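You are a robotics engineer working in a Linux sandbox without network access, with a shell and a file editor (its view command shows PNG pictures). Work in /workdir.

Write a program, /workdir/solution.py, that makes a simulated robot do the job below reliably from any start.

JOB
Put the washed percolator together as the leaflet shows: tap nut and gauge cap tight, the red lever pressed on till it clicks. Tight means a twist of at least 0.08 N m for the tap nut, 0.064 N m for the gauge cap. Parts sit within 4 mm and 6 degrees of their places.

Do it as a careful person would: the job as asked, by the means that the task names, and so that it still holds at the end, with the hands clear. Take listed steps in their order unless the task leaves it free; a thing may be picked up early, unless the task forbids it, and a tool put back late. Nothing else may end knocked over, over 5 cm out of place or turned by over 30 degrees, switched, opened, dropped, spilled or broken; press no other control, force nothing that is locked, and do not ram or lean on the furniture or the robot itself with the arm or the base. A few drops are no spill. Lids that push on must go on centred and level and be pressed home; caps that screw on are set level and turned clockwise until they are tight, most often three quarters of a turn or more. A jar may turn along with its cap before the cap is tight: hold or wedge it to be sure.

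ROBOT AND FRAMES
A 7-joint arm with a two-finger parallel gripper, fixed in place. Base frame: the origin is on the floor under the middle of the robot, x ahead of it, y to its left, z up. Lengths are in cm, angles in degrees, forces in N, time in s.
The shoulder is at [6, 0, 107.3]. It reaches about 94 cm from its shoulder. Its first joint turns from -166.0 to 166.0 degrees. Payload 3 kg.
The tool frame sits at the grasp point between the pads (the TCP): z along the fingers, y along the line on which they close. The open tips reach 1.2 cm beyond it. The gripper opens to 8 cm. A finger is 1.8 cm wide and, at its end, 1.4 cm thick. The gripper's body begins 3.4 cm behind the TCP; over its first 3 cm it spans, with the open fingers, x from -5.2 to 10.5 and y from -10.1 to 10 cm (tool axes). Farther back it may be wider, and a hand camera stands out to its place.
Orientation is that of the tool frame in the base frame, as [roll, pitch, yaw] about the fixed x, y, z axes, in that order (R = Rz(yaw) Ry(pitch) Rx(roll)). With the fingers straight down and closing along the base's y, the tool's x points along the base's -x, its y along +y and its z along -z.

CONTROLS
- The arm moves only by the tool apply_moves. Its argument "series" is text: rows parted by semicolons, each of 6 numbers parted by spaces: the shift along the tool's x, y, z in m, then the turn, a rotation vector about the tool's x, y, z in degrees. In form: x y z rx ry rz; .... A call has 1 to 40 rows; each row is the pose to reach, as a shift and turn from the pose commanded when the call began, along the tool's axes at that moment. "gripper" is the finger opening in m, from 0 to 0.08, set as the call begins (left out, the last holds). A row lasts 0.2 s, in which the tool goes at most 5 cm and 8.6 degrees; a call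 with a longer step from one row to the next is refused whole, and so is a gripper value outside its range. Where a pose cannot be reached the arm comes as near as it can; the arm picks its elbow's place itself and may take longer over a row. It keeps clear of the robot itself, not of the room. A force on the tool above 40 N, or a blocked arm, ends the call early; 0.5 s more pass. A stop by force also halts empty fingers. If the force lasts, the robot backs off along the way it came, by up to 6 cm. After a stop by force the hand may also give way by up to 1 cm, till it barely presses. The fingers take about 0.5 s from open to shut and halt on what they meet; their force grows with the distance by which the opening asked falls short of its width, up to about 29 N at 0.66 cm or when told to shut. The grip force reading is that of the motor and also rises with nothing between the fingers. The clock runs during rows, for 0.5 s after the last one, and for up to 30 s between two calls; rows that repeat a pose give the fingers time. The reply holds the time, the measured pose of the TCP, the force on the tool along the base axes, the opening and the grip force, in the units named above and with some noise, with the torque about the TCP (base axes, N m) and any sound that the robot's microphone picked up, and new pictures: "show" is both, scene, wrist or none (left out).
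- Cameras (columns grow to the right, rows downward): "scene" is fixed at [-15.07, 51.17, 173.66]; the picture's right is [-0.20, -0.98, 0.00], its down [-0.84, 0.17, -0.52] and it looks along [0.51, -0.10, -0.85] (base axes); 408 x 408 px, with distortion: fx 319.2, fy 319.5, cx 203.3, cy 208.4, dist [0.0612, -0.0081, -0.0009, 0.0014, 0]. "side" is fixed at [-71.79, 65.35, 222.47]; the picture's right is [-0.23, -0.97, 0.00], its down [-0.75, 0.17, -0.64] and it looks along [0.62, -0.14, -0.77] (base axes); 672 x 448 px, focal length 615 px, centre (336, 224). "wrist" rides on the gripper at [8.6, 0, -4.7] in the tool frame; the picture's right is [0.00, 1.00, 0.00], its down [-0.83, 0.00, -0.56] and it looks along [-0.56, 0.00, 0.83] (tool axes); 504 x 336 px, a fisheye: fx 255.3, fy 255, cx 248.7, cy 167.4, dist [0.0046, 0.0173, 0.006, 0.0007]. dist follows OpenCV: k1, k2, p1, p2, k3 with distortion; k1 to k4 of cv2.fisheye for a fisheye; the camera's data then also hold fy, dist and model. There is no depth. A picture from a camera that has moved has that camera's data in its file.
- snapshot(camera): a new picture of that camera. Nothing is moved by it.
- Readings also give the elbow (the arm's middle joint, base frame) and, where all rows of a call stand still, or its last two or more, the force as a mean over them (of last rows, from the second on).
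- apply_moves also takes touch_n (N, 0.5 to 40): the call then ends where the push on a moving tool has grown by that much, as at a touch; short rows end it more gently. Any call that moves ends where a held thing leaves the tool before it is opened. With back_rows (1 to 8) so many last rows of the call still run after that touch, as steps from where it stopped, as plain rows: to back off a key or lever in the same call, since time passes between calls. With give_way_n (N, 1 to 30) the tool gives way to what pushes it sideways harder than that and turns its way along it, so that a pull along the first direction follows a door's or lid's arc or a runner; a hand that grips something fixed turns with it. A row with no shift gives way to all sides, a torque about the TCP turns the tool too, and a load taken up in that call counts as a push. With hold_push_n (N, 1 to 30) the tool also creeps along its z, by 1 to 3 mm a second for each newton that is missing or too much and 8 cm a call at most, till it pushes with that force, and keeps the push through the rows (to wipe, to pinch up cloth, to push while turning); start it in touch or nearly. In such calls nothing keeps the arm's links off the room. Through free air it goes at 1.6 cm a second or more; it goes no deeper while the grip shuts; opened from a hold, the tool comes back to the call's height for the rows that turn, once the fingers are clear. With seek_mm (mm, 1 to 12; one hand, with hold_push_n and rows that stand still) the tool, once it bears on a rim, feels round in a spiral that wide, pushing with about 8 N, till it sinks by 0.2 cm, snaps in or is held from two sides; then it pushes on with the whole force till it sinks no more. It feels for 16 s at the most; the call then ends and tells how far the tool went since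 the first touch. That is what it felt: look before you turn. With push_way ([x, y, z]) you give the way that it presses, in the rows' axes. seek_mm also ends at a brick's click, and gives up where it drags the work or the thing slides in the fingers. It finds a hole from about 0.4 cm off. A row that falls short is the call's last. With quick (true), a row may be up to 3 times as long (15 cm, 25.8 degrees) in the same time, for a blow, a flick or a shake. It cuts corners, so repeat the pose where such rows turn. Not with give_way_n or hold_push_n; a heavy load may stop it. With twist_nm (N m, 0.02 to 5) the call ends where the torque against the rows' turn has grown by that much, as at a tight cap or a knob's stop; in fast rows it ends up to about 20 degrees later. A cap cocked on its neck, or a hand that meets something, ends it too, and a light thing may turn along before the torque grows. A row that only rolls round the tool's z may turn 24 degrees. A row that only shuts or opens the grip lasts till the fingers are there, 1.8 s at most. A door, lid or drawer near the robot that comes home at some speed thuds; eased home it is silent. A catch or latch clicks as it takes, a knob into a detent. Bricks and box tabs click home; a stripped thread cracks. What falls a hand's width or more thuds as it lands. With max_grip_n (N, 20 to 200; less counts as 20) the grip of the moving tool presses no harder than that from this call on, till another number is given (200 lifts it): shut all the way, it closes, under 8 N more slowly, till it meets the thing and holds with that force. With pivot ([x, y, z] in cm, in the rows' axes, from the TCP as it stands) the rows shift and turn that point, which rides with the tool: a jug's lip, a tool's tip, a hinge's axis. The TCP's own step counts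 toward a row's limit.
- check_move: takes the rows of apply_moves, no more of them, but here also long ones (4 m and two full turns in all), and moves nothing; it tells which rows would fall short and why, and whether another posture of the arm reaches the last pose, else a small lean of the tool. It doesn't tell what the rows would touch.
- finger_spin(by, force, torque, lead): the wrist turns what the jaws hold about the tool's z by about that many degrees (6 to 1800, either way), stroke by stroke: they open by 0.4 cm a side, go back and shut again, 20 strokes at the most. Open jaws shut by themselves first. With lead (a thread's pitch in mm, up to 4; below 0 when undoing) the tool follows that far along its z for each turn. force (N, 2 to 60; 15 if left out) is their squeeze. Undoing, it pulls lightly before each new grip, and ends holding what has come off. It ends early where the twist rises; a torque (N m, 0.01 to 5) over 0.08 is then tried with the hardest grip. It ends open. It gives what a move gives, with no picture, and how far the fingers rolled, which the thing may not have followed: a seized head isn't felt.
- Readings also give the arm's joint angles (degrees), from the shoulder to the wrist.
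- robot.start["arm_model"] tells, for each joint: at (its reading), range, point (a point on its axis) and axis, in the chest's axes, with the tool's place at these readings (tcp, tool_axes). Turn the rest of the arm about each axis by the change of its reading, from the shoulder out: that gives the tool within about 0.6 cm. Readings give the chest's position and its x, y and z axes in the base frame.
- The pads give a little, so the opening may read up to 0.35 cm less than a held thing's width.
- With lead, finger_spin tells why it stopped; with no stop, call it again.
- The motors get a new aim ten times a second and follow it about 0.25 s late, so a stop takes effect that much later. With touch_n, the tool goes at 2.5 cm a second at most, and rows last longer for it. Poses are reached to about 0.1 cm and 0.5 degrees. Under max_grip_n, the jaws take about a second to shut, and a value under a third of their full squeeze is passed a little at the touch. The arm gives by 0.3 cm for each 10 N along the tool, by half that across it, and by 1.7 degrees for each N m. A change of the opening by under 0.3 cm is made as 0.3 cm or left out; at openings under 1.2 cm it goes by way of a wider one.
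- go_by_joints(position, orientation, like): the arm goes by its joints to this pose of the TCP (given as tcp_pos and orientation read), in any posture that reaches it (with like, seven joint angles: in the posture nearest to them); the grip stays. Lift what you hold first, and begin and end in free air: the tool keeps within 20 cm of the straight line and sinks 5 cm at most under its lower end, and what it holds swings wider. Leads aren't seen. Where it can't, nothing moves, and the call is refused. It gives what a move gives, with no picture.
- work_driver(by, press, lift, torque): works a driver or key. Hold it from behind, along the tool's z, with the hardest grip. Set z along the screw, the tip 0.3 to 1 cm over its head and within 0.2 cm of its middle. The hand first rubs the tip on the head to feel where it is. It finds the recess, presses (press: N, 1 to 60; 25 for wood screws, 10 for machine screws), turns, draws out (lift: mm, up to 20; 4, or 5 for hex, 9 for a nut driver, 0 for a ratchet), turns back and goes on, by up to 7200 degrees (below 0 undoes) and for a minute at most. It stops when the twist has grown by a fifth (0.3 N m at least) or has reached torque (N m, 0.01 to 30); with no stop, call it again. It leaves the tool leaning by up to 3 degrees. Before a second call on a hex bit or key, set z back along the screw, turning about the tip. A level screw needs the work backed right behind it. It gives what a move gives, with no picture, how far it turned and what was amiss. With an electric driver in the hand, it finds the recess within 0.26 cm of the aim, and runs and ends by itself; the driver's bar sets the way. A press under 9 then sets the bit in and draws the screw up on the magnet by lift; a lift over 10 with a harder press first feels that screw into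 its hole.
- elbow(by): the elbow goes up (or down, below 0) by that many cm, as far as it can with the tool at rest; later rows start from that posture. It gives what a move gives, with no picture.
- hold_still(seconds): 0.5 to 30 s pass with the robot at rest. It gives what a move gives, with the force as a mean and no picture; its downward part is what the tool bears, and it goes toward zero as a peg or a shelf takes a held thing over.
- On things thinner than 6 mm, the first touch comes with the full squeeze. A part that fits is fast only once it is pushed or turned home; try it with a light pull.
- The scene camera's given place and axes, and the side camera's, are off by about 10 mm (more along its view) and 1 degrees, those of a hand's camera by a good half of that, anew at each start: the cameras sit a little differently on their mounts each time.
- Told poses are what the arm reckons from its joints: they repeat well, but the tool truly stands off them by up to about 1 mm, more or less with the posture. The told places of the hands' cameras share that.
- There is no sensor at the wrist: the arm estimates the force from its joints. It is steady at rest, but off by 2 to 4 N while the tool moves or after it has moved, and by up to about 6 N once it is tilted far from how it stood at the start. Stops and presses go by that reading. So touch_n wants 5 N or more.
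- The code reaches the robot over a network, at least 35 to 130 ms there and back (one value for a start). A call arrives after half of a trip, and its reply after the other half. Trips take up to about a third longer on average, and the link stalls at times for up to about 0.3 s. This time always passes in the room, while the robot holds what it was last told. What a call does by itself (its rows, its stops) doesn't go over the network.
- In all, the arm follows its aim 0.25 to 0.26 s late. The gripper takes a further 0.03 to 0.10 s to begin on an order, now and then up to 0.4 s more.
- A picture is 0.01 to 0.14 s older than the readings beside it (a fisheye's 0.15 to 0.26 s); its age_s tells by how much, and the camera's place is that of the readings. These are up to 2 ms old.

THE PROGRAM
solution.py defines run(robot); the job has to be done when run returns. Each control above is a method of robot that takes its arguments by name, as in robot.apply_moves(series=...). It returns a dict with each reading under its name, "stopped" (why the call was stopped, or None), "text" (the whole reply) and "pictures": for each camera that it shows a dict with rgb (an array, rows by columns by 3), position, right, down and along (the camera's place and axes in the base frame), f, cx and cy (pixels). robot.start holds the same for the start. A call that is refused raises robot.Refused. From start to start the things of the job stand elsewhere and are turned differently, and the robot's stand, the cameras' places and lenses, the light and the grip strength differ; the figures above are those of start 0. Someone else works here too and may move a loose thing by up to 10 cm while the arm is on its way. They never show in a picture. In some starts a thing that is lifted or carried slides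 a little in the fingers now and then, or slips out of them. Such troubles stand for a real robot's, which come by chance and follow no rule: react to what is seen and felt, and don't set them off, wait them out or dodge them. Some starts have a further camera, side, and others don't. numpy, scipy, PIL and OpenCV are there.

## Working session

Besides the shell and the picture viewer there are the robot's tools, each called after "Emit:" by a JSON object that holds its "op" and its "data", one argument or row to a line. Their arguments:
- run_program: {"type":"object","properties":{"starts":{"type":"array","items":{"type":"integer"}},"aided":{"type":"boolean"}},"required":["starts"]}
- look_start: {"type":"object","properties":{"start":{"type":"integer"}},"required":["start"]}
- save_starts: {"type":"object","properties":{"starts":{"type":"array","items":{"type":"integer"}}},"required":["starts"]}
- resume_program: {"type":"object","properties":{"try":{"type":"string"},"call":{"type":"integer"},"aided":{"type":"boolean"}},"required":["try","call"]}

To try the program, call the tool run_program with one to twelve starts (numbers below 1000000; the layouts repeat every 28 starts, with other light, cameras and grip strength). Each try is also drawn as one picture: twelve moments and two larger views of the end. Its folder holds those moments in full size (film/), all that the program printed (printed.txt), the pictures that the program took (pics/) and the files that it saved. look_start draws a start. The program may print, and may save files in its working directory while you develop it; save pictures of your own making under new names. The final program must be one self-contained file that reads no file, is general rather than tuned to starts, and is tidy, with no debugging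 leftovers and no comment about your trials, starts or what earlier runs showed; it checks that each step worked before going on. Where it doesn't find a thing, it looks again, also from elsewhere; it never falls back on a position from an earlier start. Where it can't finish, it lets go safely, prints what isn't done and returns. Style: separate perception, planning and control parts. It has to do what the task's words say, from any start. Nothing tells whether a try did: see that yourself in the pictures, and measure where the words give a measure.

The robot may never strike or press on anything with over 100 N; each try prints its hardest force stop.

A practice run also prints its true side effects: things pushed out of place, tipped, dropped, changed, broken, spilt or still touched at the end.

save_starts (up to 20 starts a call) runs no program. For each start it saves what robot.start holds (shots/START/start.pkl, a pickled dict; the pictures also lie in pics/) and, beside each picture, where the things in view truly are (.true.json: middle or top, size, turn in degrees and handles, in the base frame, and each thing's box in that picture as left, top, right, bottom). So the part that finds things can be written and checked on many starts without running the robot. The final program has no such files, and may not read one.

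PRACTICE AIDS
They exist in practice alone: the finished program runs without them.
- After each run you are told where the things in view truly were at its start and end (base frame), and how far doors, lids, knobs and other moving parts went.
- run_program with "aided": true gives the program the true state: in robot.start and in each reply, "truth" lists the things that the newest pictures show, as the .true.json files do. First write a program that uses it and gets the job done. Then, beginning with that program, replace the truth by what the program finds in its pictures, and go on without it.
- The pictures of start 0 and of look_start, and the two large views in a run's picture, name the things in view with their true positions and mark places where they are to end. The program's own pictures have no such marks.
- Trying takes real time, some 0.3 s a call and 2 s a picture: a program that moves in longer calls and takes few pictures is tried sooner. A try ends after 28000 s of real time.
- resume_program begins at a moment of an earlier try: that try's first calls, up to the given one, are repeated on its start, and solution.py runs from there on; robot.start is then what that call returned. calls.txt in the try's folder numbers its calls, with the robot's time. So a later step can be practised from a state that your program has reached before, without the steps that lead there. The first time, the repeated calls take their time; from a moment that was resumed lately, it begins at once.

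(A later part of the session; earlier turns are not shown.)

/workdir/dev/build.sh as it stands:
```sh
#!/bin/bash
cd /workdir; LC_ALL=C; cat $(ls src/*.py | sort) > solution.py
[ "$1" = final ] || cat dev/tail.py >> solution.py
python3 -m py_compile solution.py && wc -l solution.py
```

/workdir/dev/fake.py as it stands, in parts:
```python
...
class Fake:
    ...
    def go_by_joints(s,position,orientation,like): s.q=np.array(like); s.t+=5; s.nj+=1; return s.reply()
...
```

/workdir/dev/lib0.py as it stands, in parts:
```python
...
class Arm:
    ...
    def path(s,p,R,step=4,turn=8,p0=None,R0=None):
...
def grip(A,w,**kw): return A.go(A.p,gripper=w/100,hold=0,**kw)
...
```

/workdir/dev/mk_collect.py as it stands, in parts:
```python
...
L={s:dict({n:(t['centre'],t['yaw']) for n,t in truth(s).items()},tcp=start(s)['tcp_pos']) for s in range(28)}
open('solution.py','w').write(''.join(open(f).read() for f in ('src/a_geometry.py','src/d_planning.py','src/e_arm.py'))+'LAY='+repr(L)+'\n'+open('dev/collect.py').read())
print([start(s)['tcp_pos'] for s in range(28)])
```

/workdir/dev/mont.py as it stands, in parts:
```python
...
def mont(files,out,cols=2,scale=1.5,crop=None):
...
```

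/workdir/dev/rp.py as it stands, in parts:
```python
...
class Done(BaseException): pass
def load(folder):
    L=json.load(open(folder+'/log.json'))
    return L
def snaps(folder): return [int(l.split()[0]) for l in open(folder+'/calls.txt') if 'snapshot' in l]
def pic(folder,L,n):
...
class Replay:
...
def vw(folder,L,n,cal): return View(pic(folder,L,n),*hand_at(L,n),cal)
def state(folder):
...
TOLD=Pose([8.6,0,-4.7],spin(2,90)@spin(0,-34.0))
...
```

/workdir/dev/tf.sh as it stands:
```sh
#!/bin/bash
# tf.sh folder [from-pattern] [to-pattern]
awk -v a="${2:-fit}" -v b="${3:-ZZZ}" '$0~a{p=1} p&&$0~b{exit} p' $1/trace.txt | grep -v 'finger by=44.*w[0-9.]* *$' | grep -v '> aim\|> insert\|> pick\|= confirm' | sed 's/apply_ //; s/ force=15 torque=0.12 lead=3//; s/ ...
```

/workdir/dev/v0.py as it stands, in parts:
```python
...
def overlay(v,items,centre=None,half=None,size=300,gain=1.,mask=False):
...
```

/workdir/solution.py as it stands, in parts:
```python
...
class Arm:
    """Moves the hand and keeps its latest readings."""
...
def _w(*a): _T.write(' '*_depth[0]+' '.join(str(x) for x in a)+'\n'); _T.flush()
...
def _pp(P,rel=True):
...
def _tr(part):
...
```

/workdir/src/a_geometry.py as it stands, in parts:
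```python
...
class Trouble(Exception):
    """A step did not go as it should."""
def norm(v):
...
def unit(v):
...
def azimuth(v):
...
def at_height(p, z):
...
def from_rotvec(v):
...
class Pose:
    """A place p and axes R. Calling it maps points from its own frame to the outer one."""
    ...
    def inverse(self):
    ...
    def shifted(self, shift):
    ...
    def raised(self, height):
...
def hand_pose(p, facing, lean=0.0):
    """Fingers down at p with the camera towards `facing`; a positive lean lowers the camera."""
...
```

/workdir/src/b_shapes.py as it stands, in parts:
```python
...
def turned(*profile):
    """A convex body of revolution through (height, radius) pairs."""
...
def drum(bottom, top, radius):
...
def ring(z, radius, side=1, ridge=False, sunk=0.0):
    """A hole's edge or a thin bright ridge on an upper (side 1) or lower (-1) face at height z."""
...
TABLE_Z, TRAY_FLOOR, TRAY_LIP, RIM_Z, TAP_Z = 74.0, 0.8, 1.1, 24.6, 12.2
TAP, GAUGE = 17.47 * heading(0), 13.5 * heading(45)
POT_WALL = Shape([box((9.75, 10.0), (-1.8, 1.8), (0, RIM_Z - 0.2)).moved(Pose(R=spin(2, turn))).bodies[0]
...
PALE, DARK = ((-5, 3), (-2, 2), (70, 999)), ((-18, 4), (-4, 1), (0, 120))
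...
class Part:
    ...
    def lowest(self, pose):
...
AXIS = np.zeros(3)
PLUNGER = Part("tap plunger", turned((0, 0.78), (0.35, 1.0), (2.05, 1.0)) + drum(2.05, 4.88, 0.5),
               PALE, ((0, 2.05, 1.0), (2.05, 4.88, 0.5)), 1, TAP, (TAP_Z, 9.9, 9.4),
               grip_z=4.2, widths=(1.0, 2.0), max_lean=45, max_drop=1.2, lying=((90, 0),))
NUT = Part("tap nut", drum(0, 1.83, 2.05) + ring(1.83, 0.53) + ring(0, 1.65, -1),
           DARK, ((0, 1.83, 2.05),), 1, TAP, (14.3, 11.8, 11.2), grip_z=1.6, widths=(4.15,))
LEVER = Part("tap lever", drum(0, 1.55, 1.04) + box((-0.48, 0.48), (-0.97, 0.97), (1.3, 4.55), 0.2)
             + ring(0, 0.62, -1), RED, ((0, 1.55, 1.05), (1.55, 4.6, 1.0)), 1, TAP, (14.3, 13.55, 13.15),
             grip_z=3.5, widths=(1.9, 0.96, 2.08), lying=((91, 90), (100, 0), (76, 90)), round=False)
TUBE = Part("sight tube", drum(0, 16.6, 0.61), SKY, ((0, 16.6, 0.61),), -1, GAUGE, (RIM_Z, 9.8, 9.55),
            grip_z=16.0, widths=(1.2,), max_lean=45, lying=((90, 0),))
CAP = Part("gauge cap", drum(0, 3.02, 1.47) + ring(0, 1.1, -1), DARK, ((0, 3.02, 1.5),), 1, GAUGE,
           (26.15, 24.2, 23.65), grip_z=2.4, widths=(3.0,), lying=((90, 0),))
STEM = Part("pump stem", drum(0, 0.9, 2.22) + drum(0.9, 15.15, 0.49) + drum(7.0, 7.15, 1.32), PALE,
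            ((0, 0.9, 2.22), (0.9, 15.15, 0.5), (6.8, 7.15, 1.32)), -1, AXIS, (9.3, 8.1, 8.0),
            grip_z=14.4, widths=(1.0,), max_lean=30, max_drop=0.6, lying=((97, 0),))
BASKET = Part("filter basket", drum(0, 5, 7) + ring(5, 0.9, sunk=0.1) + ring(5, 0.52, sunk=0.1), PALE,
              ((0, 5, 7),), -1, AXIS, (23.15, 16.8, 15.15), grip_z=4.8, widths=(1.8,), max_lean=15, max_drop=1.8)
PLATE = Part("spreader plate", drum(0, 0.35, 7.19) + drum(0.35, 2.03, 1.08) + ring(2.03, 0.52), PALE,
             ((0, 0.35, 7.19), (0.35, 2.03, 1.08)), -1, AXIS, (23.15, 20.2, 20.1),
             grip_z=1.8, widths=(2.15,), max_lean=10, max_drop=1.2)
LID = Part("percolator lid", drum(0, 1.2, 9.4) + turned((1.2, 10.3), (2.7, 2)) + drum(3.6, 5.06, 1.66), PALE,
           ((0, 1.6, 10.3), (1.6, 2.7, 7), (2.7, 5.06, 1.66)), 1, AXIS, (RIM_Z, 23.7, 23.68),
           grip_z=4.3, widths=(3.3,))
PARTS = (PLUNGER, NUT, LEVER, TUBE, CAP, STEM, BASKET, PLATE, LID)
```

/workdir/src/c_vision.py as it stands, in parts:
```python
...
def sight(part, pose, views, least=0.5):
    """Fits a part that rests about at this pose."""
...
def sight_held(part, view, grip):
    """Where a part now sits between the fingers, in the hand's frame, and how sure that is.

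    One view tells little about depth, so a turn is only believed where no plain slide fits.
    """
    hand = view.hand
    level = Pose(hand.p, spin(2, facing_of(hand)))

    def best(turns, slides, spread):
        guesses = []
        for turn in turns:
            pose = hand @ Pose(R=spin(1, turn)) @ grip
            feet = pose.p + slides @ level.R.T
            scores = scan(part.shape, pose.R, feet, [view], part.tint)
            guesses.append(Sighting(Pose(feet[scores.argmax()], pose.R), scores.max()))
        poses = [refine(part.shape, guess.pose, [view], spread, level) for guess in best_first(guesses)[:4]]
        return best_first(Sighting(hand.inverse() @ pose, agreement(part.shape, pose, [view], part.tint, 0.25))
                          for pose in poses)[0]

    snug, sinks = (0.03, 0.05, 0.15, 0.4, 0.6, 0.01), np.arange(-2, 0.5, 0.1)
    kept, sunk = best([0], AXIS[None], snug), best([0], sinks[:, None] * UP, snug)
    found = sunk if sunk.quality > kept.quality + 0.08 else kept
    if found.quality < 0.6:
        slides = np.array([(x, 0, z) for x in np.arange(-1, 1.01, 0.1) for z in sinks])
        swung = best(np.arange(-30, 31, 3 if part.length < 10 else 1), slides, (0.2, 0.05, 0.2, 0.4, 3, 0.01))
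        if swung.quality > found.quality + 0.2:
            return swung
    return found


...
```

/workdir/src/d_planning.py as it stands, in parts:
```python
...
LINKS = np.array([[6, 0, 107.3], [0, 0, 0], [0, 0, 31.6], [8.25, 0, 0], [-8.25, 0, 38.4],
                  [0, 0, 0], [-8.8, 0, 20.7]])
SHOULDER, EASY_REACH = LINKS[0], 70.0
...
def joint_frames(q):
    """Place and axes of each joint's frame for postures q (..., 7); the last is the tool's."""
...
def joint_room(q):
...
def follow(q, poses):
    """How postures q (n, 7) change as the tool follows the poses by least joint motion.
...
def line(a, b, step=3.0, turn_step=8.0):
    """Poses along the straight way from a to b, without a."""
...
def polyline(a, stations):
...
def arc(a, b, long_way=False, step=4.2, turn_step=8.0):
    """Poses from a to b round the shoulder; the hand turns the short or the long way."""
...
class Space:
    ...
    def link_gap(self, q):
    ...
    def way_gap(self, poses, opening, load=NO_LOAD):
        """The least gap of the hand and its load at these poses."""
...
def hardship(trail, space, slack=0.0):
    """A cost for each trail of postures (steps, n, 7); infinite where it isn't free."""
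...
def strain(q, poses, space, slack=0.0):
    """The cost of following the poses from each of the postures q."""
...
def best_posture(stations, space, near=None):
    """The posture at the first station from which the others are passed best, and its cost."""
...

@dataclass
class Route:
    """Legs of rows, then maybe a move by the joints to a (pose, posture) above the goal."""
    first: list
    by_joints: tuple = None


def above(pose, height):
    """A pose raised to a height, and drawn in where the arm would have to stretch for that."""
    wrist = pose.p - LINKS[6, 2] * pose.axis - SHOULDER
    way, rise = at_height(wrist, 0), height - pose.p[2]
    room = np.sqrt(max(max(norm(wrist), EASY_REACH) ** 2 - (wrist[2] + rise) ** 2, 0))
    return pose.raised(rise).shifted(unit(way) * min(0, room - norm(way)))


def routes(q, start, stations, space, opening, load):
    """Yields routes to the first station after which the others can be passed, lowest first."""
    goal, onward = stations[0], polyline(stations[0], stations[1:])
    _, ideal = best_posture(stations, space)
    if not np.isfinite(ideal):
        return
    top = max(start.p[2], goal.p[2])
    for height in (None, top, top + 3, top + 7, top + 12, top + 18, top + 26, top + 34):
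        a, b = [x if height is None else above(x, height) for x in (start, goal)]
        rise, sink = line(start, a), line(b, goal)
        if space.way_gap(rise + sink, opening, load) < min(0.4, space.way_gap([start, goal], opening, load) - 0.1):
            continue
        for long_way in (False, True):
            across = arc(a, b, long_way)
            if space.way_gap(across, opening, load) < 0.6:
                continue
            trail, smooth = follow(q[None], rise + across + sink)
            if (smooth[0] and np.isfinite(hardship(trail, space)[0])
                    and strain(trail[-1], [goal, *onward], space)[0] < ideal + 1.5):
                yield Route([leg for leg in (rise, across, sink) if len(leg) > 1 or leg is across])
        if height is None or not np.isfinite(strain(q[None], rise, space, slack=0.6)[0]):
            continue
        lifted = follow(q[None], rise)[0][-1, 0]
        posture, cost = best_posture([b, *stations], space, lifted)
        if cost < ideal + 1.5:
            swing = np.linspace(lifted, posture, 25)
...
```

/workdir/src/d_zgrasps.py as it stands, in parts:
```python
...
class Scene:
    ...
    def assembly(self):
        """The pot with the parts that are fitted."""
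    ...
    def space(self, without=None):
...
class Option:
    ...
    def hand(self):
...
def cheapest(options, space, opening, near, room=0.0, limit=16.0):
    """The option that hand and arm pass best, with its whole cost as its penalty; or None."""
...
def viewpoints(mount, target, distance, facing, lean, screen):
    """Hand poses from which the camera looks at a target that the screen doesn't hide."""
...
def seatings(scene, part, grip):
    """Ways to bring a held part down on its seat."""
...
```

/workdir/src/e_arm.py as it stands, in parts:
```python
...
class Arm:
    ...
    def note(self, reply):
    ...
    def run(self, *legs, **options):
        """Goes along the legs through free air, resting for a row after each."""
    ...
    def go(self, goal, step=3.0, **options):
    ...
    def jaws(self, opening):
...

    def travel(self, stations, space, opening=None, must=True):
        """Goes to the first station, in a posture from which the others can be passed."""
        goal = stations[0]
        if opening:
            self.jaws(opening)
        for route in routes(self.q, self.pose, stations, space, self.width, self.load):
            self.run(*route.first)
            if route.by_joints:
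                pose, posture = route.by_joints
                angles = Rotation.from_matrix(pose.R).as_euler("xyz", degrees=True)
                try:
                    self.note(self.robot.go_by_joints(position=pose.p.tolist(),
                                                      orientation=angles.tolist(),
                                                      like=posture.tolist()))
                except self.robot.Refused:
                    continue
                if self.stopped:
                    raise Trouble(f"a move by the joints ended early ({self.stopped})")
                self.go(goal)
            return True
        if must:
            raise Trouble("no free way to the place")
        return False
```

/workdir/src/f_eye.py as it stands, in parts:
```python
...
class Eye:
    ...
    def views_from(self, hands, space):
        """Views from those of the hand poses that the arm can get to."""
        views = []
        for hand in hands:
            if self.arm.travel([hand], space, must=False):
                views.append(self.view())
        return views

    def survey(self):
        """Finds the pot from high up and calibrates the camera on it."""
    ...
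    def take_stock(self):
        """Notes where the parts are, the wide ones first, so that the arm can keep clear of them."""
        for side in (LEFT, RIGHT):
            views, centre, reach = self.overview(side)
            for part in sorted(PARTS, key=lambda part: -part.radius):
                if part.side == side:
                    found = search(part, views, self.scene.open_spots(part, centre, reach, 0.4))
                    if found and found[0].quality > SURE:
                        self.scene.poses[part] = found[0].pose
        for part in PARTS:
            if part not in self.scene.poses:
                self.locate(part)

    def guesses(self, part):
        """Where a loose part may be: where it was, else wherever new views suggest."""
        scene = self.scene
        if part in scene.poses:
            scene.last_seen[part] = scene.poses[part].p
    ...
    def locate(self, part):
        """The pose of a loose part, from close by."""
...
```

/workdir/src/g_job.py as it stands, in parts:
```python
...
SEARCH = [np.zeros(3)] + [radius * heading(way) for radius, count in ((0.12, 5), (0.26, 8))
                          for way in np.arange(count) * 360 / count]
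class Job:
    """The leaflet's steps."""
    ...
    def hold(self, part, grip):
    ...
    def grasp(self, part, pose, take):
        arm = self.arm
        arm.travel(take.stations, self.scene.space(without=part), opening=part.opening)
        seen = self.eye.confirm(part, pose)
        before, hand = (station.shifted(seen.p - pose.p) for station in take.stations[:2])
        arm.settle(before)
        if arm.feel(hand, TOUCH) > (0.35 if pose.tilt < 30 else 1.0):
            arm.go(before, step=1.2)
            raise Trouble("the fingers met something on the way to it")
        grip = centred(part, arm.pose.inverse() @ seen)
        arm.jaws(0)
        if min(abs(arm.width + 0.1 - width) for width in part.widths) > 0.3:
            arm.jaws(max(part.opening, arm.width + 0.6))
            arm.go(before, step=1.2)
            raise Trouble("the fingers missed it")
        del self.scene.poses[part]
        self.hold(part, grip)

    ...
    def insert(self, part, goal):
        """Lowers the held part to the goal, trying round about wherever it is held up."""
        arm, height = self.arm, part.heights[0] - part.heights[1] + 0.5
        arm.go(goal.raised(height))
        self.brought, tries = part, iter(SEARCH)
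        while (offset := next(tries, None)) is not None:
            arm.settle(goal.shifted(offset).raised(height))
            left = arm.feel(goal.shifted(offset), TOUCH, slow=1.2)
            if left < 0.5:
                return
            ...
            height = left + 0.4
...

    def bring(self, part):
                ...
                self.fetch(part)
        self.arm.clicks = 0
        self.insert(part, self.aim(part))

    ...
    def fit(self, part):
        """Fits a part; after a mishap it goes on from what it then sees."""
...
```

```bash
cd /workdir && cat >> dev/rp.py <<'E'
def replay(folder,upto):
    global job
    os.makedirs('/tmp/rp',exist_ok=True); R=Replay(os.path.abspath(folder),upto); job=Job(R)
    try:
        job.eye.survey(); job.eye.take_stock()
        for part in PARTS: job.fit(part)
    except (Done,Trouble) as e: pass
    return job
def quick(folder,n):
    """scene at call n from the samples, without replay"""
    L=load(folder); cal,pot=state(folder); R=Replay(folder); R.start=dict(L[n][2]); R.n=n; job=Job(R); job.eye.calibration=cal; sc=job.scene; sc.pot=pot
    job.eye.mount=TOLD@cal.correction
    for s in samples(folder):
        if s['ns'][-1]<=n and s['q']>.5:
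            sc.pot=PP(s['pot']); p=BY[s['part']]
            if s['kind']=='sight_held': sc.poses.pop(p,None); job.hold(p,PP(s['pose']))
            else:
                sc.poses[p]=PP(s['pose']); job.hold(None,None)
                if s['kind']=='search_seat' and p not in sc.fitted: sc.fitted.append(p)
    return job
PP=lambda x:Pose(x[0],from_rotvec(x[1])); BY={p.name:p for p in PARTS}
def samples(folder): return json.load(open(folder+'/samples.json'))
E
cat > dev/l4.py <<'E'
exec(open('/workdir/dev/rp.py').read())
from mont import mont
f='runs/020_start6'; job=quick(f,206); L=load(f); print([(n,L[n][0]) for n in range(205,214)])
vs=[vw(f,L,n,job.eye.calibration) for n in snaps(f) if 206<n<213]
mont([overlay(v,[],size=300) for v in vs],'view/a.png',3,1)
f='runs/020_start8'; job=quick(f,206); arm=job.arm; sc=job.scene; space=sc.space(); print(arm.q,sc.held.name,sc.pot.inverse()(arm.pose.p))
put=cheapest(seatings(sc,CAP,job.grip),space,CAP.opening,arm.q); print(put.penalty,put.posture)
start,goal=arm.pose,put.stations[0]; top=max(start.p[2],goal.p[2])
for height in (top,top+3,top+7,top+12):
    a,b=above(start,height),above(goal,height); rise,sink=line(start,a),line(b,goal); across=arc(a,b)
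    tr,sm=follow(arm.q[None],rise+across+sink)
    print(height,space.way_gap(rise+sink,3,arm.load),space.way_gap([start,goal],3,arm.load),space.way_gap(across,3,arm.load),sm,space.link_gap(tr).min(),joint_room(tr).min(),tr[:,0,3].max())
E
timeout 550 python3 dev/l4.py
```

```text
Traceback (most recent call last):
  File "/workdir/dev/l4.py", line 3, in <module>
    f='runs/020_start6'; job=quick(f,206); L=load(f); print([(n,L[n][0]) for n in range(205,214)])
                             ~~~~~^^^^^^^
  File "<string>", line 50, in quick
  File "/workdir/src/g_job.py", line 16, in __init__
    self.robot, self.arm, self.scene = robot, Arm(robot), Scene()
                                              ~~~^^^^^^^
  File "/workdir/src/e_arm.py", line 11, in __init__
    self.note(robot.start)
    ~~~~~~~~~^^^^^^^^^^^^^
  File "/workdir/src/e_arm.py", line 14, in note
    turn = Rotation.from_euler("xyz", reply["orientation"], degrees=True)
                                      ~~~~~^^^^^^^^^^^^^^^
KeyError: 'orientation'
```

View /workdir/view/a.png

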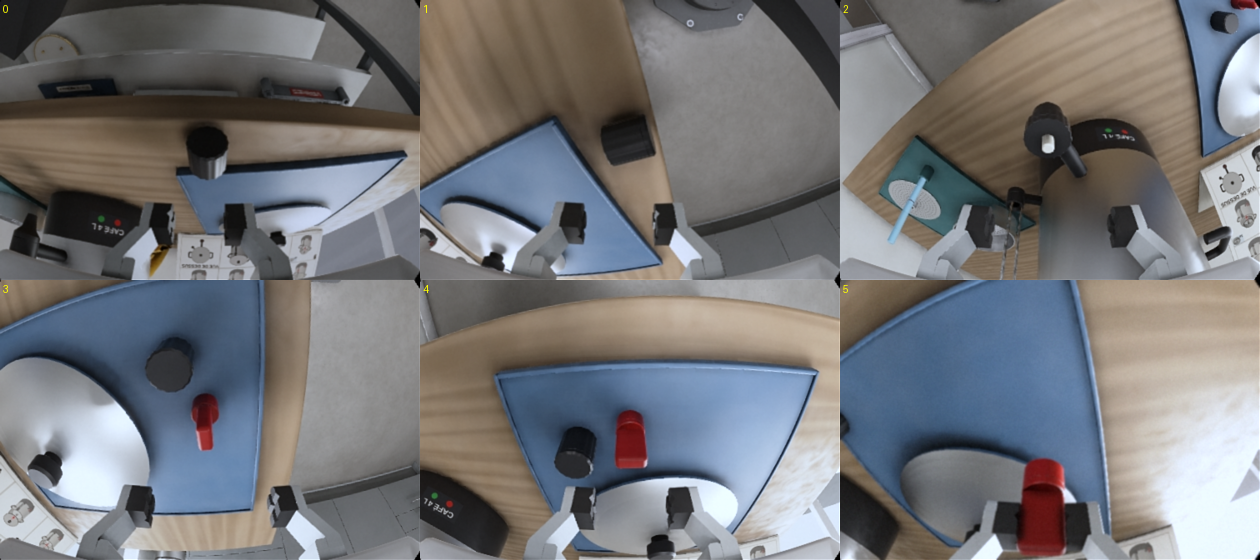

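```bash
cd /workdir && sed -i "s/R.start=dict(L\[n\]\[2\]);/R.start=[x[2] for x in L[:n+1] if 'orientation' in x[2]][-1];/" dev/rp.py && timeout 550 python3 dev/l4.py
```

```text
[(205, 'apply_moves'), (206, 'snapshot'), (207, 'apply_moves'), (208, 'apply_moves'), (209, 'go_by_joints'), (210, 'apply_moves'), (211, 'snapshot'), (212, 'apply_moves'), (213, 'snapshot')]Traceback (most recent call last):
  File "/workdir/dev/l4.py", line 6, in <module>
    f='runs/020_start8'; job=quick(f,206); arm=job.arm; sc=job.scene; space=sc.space(); print(arm.q,sc.held.name,sc.pot.inverse()(arm.pose.p))
                                                                                                    ^^^^^^^^^^^^
AttributeError: 'NoneType' object has no attribute 'name'
```

```bash
cd /workdir && sed -i "s/if s\['ns'\]\[-1\]<=n and s\['q'\]>.5:/if s['ns'][-1]<=n and (s['q']>.5 or s['kind']=='sight_held'):/" dev/rp.py && timeout 550 python3 dev/l4.py; dev/tf.sh runs/020_start8 'fit gauge' 'fit pump' | grep held
```

```text
[(205, 'apply_moves'), (206, 'snapshot'), (207, 'apply_moves'), (208, 'apply_moves'), (209, 'go_by_joints'), (210, 'apply_moves'), (211, 'snapshot'), (212, 'apply_moves'), (213, 'snapshot')]
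[128.   26.6 -55.8 143.4  47.7  29.9  61.4] gauge cap [ 13.95 -23.7    8.17]
0.4903636541988742 [ 38.64  -6.74 -13.98 128.72  -2.13  57.84  85.  ]
105.4562942893447 2.339171832908343 2.339171832908343 2.339171832908343 [ True] 8.851876750760441 -18.676817342416456 145.63081926160146
108.4562942893447 2.339171832908343 2.339171832908343 5.3391718329083435 [ True] 8.852196710975482 -19.48952391067195 145.6223596299258
112.4562942893447 2.339171832908343 2.339171832908343 9.339171832908344 [ True] 8.853826427803495 -20.037567162016586 145.6234410799498
117.4562942893447 2.339171832908343 2.339171832908343 14.339171832908344 [ True] 8.852866415927876 -19.99670342292822 145.60337805370793
= sight_held q0.41 [0.04 -0.01 2.33] lean -0.2 side -0.0 was [0.05 0.00 2.40] lean -0.2 side 0.0 dz0.02 t1/0
= sight_held q0.72 [-0.01 0.01 2.26] lean -3.3 side -0.1 was [0.04 -0.01 2.33] lean -0.2 side -0.0 dz0.04 t1/3
```

View /workdir/view/a.png

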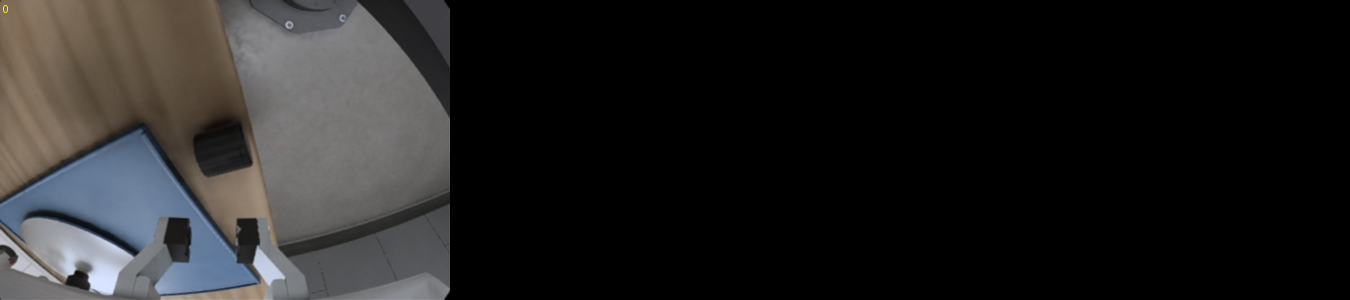

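```bash
cd /workdir && cat > dev/l4.py <<'E'
exec(open('/workdir/dev/rp.py').read())
def why(job,stations):
    arm=job.arm; space=job.scene.space(); q=arm.q; start,goal=arm.pose,stations[0]; top=max(start.p[2],goal.p[2]); ideal=best_posture(stations,space)[1]
    print('q',q,'ideal',ideal,'top',top)
    for height in (top,top+7,top+18,top+34):
        a,b=above(start,height),above(goal,height); rise=line(start,a)
        tr,sm=follow(q[None],rise); lifted=tr[-1,0]; posture,cost=best_posture([b,*stations],space,lifted)
        print(' h %.0f'%height,'rise',sm,'room %.0f'%joint_room(tr).min(),'gap %.1f'%space.link_gap(tr).min(),lifted.round(),'cost %.1f'%cost,end=' ')
        if posture is not None:
            swing=np.linspace(lifted,posture,25); poses=[Pose(*x) for x in zip(*joint_frames(swing)[-1])]
            print('swing %.1f %.1f'%(space.way_gap(poses,3,arm.load),space.link_gap(swing).min()),end='')
        print()
f='runs/020_start8'; job=quick(f,206); sc=job.scene
why(job,cheapest(seatings(sc,CAP,job.grip),sc.space(),CAP.opening,job.arm.q).stations)
f='runs/020_start6'; job=quick(f,206); sc=job.scene; c=sc.pot([11,-31,1]); print(sc.pot.inverse()(job.arm.pose.p),job.arm.pose.tilt)
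o=cheapest(viewpoints(job.eye.mount,c,34,azimuth(SHOULDER-c)+35,-15,sc.assembly()),sc.space(),3,job.arm.q,room=1.5); why(job,o.stations)
E
timeout 550 python3 dev/l4.py
```

```text
q [128.   26.6 -55.8 143.4  47.7  29.9  61.4] ideal 0.043585912060620284 top 105.4562942893447
 h 105 rise [ True] room -19 gap 8.9 [ 183.   30. -122.  137.   28.   64.   73.] cost 0.0 swing -2.4 1.8
 h 112 rise [ True] room -20 gap 8.9 [ 184.   33. -128.  130.   26.   75.   73.] cost 0.1 swing -1.3 7.1
 h 123 rise [ True] room -20 gap 8.9 [ 183.   33. -133.  114.   23.   90.   74.] cost 0.1 swing 7.2 17.6
 h 139 rise [ True] room -20 gap 8.9 [ 178.   19. -130.   80.   15.  111.   82.] cost 0.0 swing 28.0 38.6
[ 25.98 -19.77   7.78] 159.89976153428668
q [140.3  20.7 -38.3 148.3 136.9  -6.9 -77.4] ideal 0.03768930173201864 top 99.09121787883542
 h 99 rise [ True] room -6 gap 13.7 [ 127.  -10.  -29.  142.  146.  -39. -101.] cost 0.0 swing 11.1 15.6
 h 106 rise [ True] room -17 gap 13.8 [ 128.  -16.  -29.  136.  148.  -50. -107.] cost 1.0 swing 15.0 19.5
 h 117 rise [ True] room -33 gap 13.8 [ 129.  -20.  -29.  123.  151.  -66. -114.] cost 0.7 swing 23.7 28.5
 h 133 rise [ True] room -55 gap 13.8 [ 132.  -15.  -32.   93.  156.  -88. -126.] cost 0.6 swing 36.8 41.8
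```

```bash
cd /workdir && python3 - <<'E'
def sub(f,a,b):
    s=open(f).read(); assert a in s,(f,a); open(f,'w').write(s.replace(a,b,1))
def between(f,a,b,new):
    s=open(f).read(); i=s.index(a); j=s.index(b,i) if b else len(s); open(f,'w').write(s[:i]+new+s[j:])
between('src/d_planning.py','@dataclass\nclass Route',None,'''@dataclass
class Route:
    """Legs of rows, then maybe a move by the joints to a (pose, posture) and rows to the goal."""
    legs: list
    goal: Pose
    by_joints: tuple = None


def above(pose, height):
    """A pose raised to a height, and drawn in where the arm would have to stretch for that."""
    wrist = pose.p - LINKS[6, 2] * pose.axis - SHOULDER
    way, rise = at_height(wrist, 0), height - pose.p[2]
    room = np.sqrt(max(max(norm(wrist), EASY_REACH) ** 2 - (wrist[2] + rise) ** 2, 0))
    return pose.raised(rise).shifted(unit(way) * min(0, room - norm(way)))


def swings(q, rise, stations, space, opening, load, limit):
    """Yields the route, if it is free, that rises by rows and goes by the joints to the stations."""
    if np.isfinite(strain(q[None], rise, space, slack=0.6)[0]):
        lifted = follow(q[None], rise)[0][-1, 0]
        posture, cost = best_posture(stations, space, lifted)
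        if cost < limit:
            swing = np.linspace(lifted, posture, 25)
            poses = [Pose(*x) for x in zip(*joint_frames(swing)[-1])]
            room = np.clip(space.way_gap(poses[:1], opening, load) - 0.2, 0.5, 2)
            if space.way_gap(poses, opening, load) > room and space.link_gap(swing).min() > 0.5:
                yield Route([rise], stations[1], (stations[0], posture))


def routes(q, start, stations, space, opening, load):
    """Yields routes to the first station after which the others can be passed, lowest first."""
    goal, onward = stations[0], polyline(stations[0], stations[1:])
    limit = best_posture(stations, space)[1] + 1.5
    if not np.isfinite(limit):
        return
    top = max(start.p[2], goal.p[2])
    for height in (None, top, top + 3, top + 7, top + 12, top + 18, top + 26, top + 34):
        a, b = [x if height is None else above(x, height) for x in (start, goal)]
        rise, sink = line(start, a), line(b, goal)
        if space.way_gap(rise + sink, opening, load) < min(0.4, space.way_gap([start, goal], opening, load) - 0.1):
            continue
        for long_way in (False, True):
            across = arc(a, b, long_way)
            if space.way_gap(across, opening, load) < 0.6:
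                continue
            trail, smooth = follow(q[None], rise + across + sink)
            if (smooth[0] and np.isfinite(hardship(trail, space)[0])
                    and strain(trail[-1], [goal, *onward], space)[0] < limit):
                yield Route([leg for leg in (rise, across, sink) if len(leg) > 1 or leg is across], goal)
        if height is not None:
            yield from swings(q, rise, [b, *stations], space, opening, load, limit)


def ways_out(q, start, space, opening, load):
    """Yields routes from a cramped posture to an easy one higher up."""
    turns = [start.R] + [hand_pose(AXIS, azimuth(SHOULDER - start.p) + turn).R for turn in (0, 60, -60)]
    for limit, lift, height, R in product((1.5, 8), (10, 5, 2, 0), (18, 30), turns):
        goal = above(Pose(start.p, R), start.p[2] + height)
        yield from swings(q, line(start, above(start, start.p[2] + lift)), [goal, goal], space, opening, load, limit)


''')
between('src/e_arm.py','    def travel',None,'''    def take(self, routes):
        """Goes along the first of the routes that the robot doesn't refuse; tells if there was one."""
        for route in routes:
            self.run(*route.legs)
            if route.by_joints:
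                pose, posture = route.by_joints
                angles = Rotation.from_matrix(pose.R).as_euler("xyz", degrees=True)
                try:
                    self.note(self.robot.go_by_joints(position=pose.p.tolist(), orientation=angles.tolist(),
                                                      like=posture.tolist()))
                except self.robot.Refused:
                    return False
                if self.stopped:
                    raise Trouble(f"a move by the joints ended early ({self.stopped})")
                self.go(route.goal)
            return True
        return False

    def reach(self, stations, space):
        """Goes to the first station, in a posture from which the others can be passed, if it can."""
        if not np.isfinite(best_posture(stations, space)[1]):
            return False
        for _ in range(3):
            if self.take(routes(self.q, self.pose, stations, space, self.width, self.load)):
                return True
            self.take(ways_out(self.q, self.pose, space, self.width, self.load))
        return False

    def travel(self, stations, space):
        if not self.reach(stations, space):
            raise Trouble("there is no free way to the place")


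''')
sub('src/d_planning.py','''    if not np.isfinite(limit):
        return
''','')
sub('src/f_eye.py','self.arm.travel([hand], space, must=False)','self.arm.reach([hand], space)')
sub('src/g_job.py','''        arm.travel(take.stations, self.scene.space(without=part), opening=part.opening)
''','''        arm.jaws(part.opening)
        arm.travel(take.stations, self.scene.space(without=part))
''')
sub('src/g_job.py','''        self.brought, tries = part, iter(SEARCH)
''','''        tries = iter(SEARCH)
''')
sub('src/g_job.py','''        self.arm.clicks = 0
''','''        self.brought, self.arm.clicks = part, 0
''')
E
cat > dev/l5.py <<'E'
exec(open('/workdir/dev/rp.py').read())
from mont import mont
ims=[]
for p in PARTS:
    qs=[]
    for f in sorted(glob.glob('runs/020_*')):
        for s in samples(f):
            if s['kind']=='sight_held' and s['part']==p.name: qs.append((s['q'],f,s))
    qs.sort(key=lambda x:x[0]); print(p.name,[x[0] for x in qs][::2])
    if p in (PLUNGER,NUT,LEVER,CAP):
        for q,f,s in (qs[0],qs[len(qs)//3],qs[len(qs)//2+1]):
            v=vw(f,load(f),s['ns'][0],state(f)[0]); P=v.hand@PP(s['was'])
            ims.append(overlay(v,[(p.shape,P)],P(p.middle),max(p.length/2,p.radius)+.7,330,1.7))
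mont(ims[::3]+ims[1::3]+ims[2::3],'view/a.png',4,1)
E
timeout 550 python3 dev/l5.py
```

```text
tap plunger [0.459, 0.646, 0.715, 0.724, 0.741, 0.757, 0.761, 0.792, 0.805]
tap nut [0.654, 0.693, 0.708, 0.715, 0.732, 0.795, 0.858, 0.88]
tap lever [0.432, 0.615, 0.645, 0.67, 0.676, 0.701, 0.724, 0.738, 0.748, 0.761, 0.78, 0.794, 0.821, 0.85]
sight tube [0.788, 0.807, 0.83, 0.841, 0.859, 0.873, 0.882, 0.894]
gauge cap [0.414, 0.502, 0.625, 0.677, 0.698, 0.725, 0.76]Traceback (most recent call last):
  File "/workdir/dev/l5.py", line 12, in <module>
    v=vw(f,load(f),s['ns'][0],state(f)[0]); P=v.hand@PP(s['was'])
  File "<string>", line 30, in vw
  File "<string>", line 11, in pic
ValueError: 226 is not in list
```

View /workdir/view/a.png

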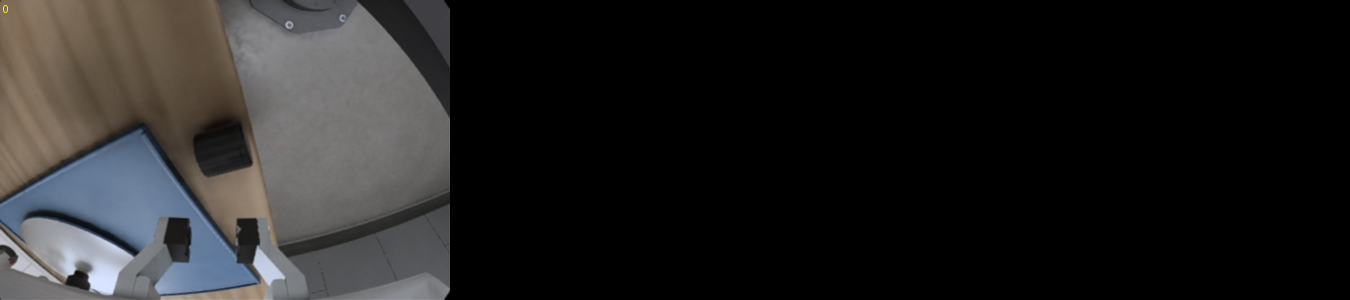

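```bash
cd /workdir && python3 - <<'E'
f='/workdir/dev/rp.py'; s=open(f).read()
s=s.replace("def snaps(folder): return [int(l.split()[0]) for l in open(folder+'/calls.txt') if 'snapshot' in l]","def snaps(folder): return [n for n,x in enumerate(load(folder)) if x[0]=='snapshot']")
s=s.replace("def load(folder):","import functools\n@functools.lru_cache(64)\ndef load(folder):")
open(f,'w').write(s)
E
timeout 550 python3 dev/l5.py | tail -4; grep -h REFUSED runs/020*/trace.txt | cut -c1-250
```

```text
pump stem [0.682, 0.692, 0.707, 0.715, 0.722, 0.725, 0.743, 0.781]
filter basket [0.543, 0.589, 0.699, 0.715, 0.733, 0.771]
spreader plate [0.671, 0.709, 0.728, 0.74, 0.791, 0.804]
percolator lid [0.68, 0.689, 0.732, 0.739, 0.771, 0.806, 0.815]
   #151 go_by_joints REFUSED it found no way there; nothing moved
```

View /workdir/view/a.png

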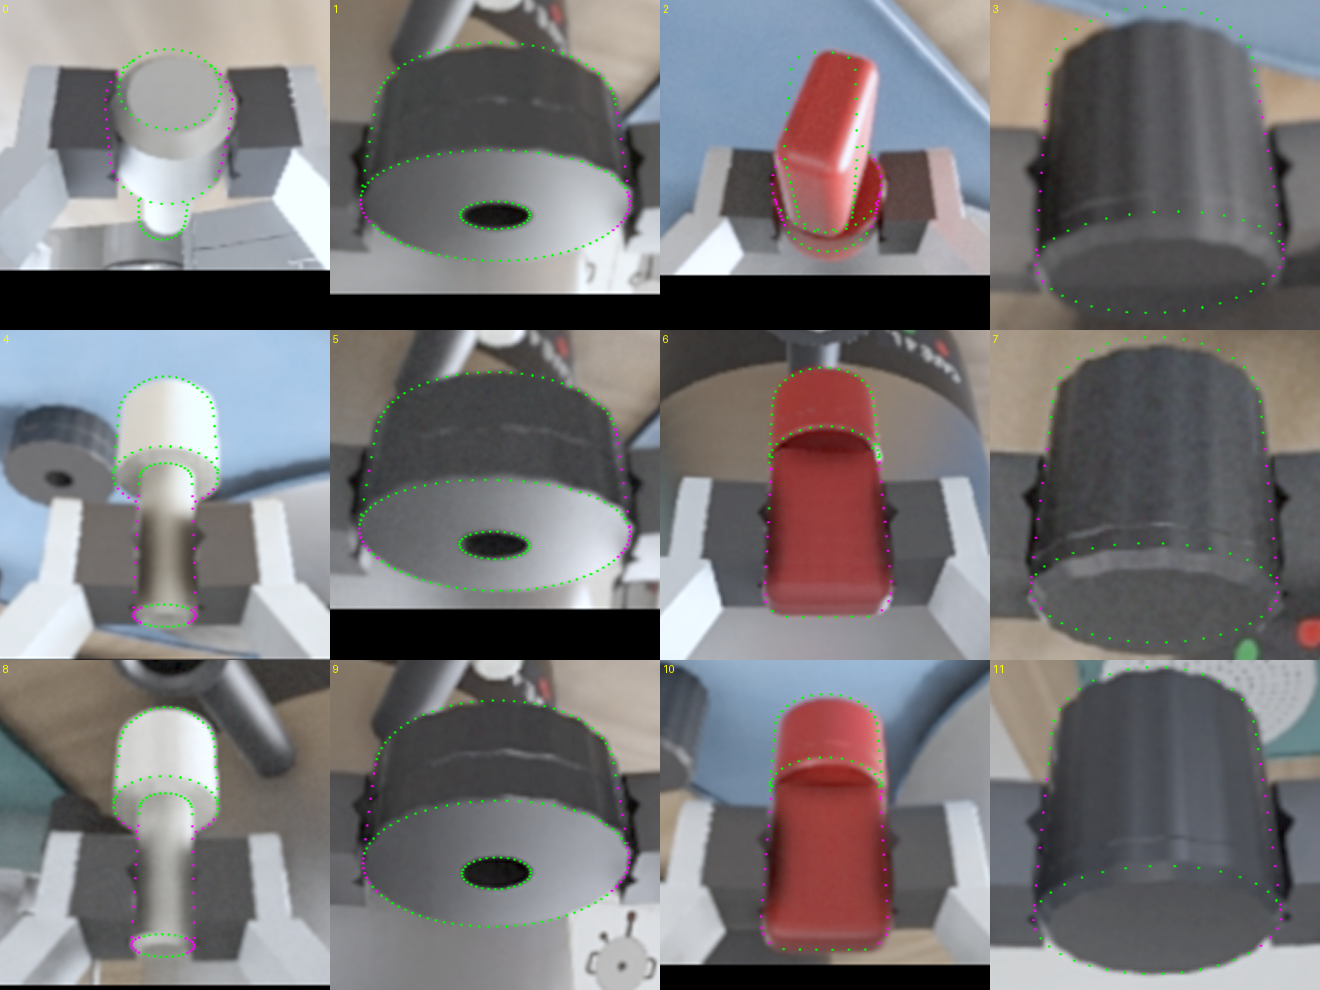

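```bash
cd /workdir && cat > dev/l6.py <<'E'
exec(open('/workdir/dev/rp.py').read())
def gather(p,pat='runs/020_*'):
    out=[]
    for f in sorted(glob.glob(pat)):
        cal=state(f)[0]; seen=set()
        for s in samples(f):
            if s['part']==p.name and (s['kind'],s['ns'][0]<30) not in seen and s['ns'][0]>30:
                seen.add((s['kind'],False)); out.append((s,[vw(f,load(f),n,cal) for n in s['ns']]))
    return out
def score(p,D):
    R={}
    for s,vs in D:
        if s['kind']=='sight_held':
            r=sight_held(p,vs[0],PP(s['was'])); P=vs[0].hand@r.pose
        else: r=sight(p,PP(s['pose']),vs); P=r.pose
        R.setdefault(s['kind'],[]).append((r.quality,p.lowest(P)-s['truth'][1][0] if P.tilt<20 else 0,P.tilt if P.tilt<20 else 0))
    return ' | '.join('%s q%.2f min%.2f dz%.2f t%.1f'%(k[-4:],np.mean(v,0)[0],np.min(v,0)[0],np.mean(v,0)[1],np.max(v,0)[2]) for k,v in R.items())
if __name__=='__main__':
  D=gather(CAP)
  for name,sh in (('old',drum(0,3.02,1.47)),('ch',turned((0,1.47),(2.88,1.47),(3.02,1.34))),('ch2',turned((0,1.47),(2.95,1.47),(3.1,1.33))),('ch3',turned((0,1.45),(2.85,1.47),(3.05,1.28))),('d3.1',drum(0,3.1,1.45)),('ch4',turned((0,1.49),(2.9,1.49),(3.05,1.35)))):
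    CAP.shape=sh+ring(0,1.1,-1); print(name,score(CAP,D),flush=True)
E
timeout 550 python3 dev/l6.py
```

```text
old arch q0.75 min0.59 dz-0.05 t0.9 | held q0.57 min0.44 dz-0.03 t1.9 | seat q0.73 min0.65 dz-0.09 t0.7
ch arch q0.78 min0.66 dz0.08 t0.5 | held q0.69 min0.62 dz0.11 t0.4 | seat q0.68 min0.59 dz0.06 t1.2
ch2 arch q0.77 min0.66 dz0.02 t0.7 | held q0.76 min0.51 dz0.04 t0.3 | seat q0.69 min0.61 dz0.00 t1.0
ch3 arch q0.71 min0.62 dz0.09 t1.0 | held q0.68 min0.61 dz0.09 t1.0 | seat q0.64 min0.58 dz0.06 t0.6
d3.1 arch q0.73 min0.56 dz-0.11 t1.3 | held q0.61 min0.41 dz-0.08 t2.9 | seat q0.71 min0.65 dz-0.17 t0.9
ch4 arch q0.74 min0.64 dz0.04 t0.7 | held q0.70 min0.55 dz0.09 t0.3 | seat q0.65 min0.57 dz0.03 t1.4
```

```bash
cd /workdir && python3 - <<'E'
def sub(f,a,b):
    s=open(f).read(); assert a in s,(f,a); open(f,'w').write(s.replace(a,b,1))
def between(f,a,b,new):
    s=open(f).read(); i=s.index(a); j=s.index(b,i) if b else len(s); open(f,'w').write(s[:i]+new+s[j:])
sub('src/b_shapes.py','''drum(0, 3.02, 1.47) + ring(0, 1.1, -1), DARK, ((0, 3.02, 1.5),), 1, GAUGE,
           (26.15, 24.2, 23.65)''','''turned((0, 1.47), (2.95, 1.47), (3.1, 1.33)) + ring(0, 1.1, -1), DARK,
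           ((0, 3.1, 1.5),), 1, GAUGE, (26.15, 24.2, 23.6)''')
sub('src/b_shapes.py','(23.15, 20.2, 20.1)','(23.15, 20.25, 20.22)')
sub('src/b_shapes.py','(23.15, 16.8, 15.15)','(23.15, 16.8, 15.2)')
sub('src/c_vision.py','''        if swung.quality > found.quality + 0.2:
''','''        if swung.quality > found.quality + 0.2 and norm(swung.pose.axis - grip.axis) * part.length > 0.5:
''')
sub('src/f_eye.py','''                self.locate(part)

''','''                self.locate(part)
        tube = self.scene.poses[TUBE]
        if tube.tilt < 10:
            self.scene.fixtures.append((*tube.p[:2], 0, HOLDER_RADIUS, tube.p[2] + HOLDER_HEIGHT))

''')
sub('src/b_shapes.py','TAP, GAUGE = 17.47','HOLDER_RADIUS, HOLDER_HEIGHT = 1.5, 3.0    # of the socket that the sight tube waits in\nTAP, GAUGE = 17.47')
E
cat > dev/inject.py <<'E'


# ---------------------------------------------------------------- dev: injected drops
import os
_rng=np.random.default_rng(int.from_bytes(os.urandom(4),'little')); _inj={}
_ROWS={PLUNGER:62,NUT:62,LEVER:55,TUBE:60,CAP:62,STEM:70,BASKET:62,PLATE:62,LID:58}
_rows=Arm.rows
def _r(s,poses,**o):
    part=_S['job'].scene.held
    if part and part.name in INJECT and not o:
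        left=_inj.setdefault(part,int(_rng.integers(3,_ROWS[part])))
        if 0<=left<len(poses):
            _inj[part]=-1
            if left: _rows(s,poses[:left])
            _w('INJECT',part.name,_pp(s.pose@_S['job'].grip),'#%d'%_S['robot'].n)
            _rows(s,poses[left:left+3],gripper=(s.width+1)/100); _rows(s,[s.pose],gripper=0)
            raise Trouble('injected drop')
        if left>0: _inj[part]=left-len(poses)
    return _rows(s,poses,**o)
Arm.rows=_r
ATTEMPTS=3
_fit=Job.fit
def _f2(s,part):
    try: _fit(s,part)
    except Trouble as e:
        _w('FAILED',part.name,_tr(part))
        if s.scene.held or part in(STEM,): raise
        s.scene.poses.setdefault(part,Pose([0,0,0]))
Job.fit=_f2
E
cat > dev/bi.sh <<'E'
#!/bin/bash
cd /workdir; dev/build.sh; echo "INJECT='$1'" >> solution.py; cat dev/inject.py >> solution.py; python3 -m py_compile solution.py
E
chmod +x dev/bi.sh; dev/build.sh
```

```text
1725 solution.py
```

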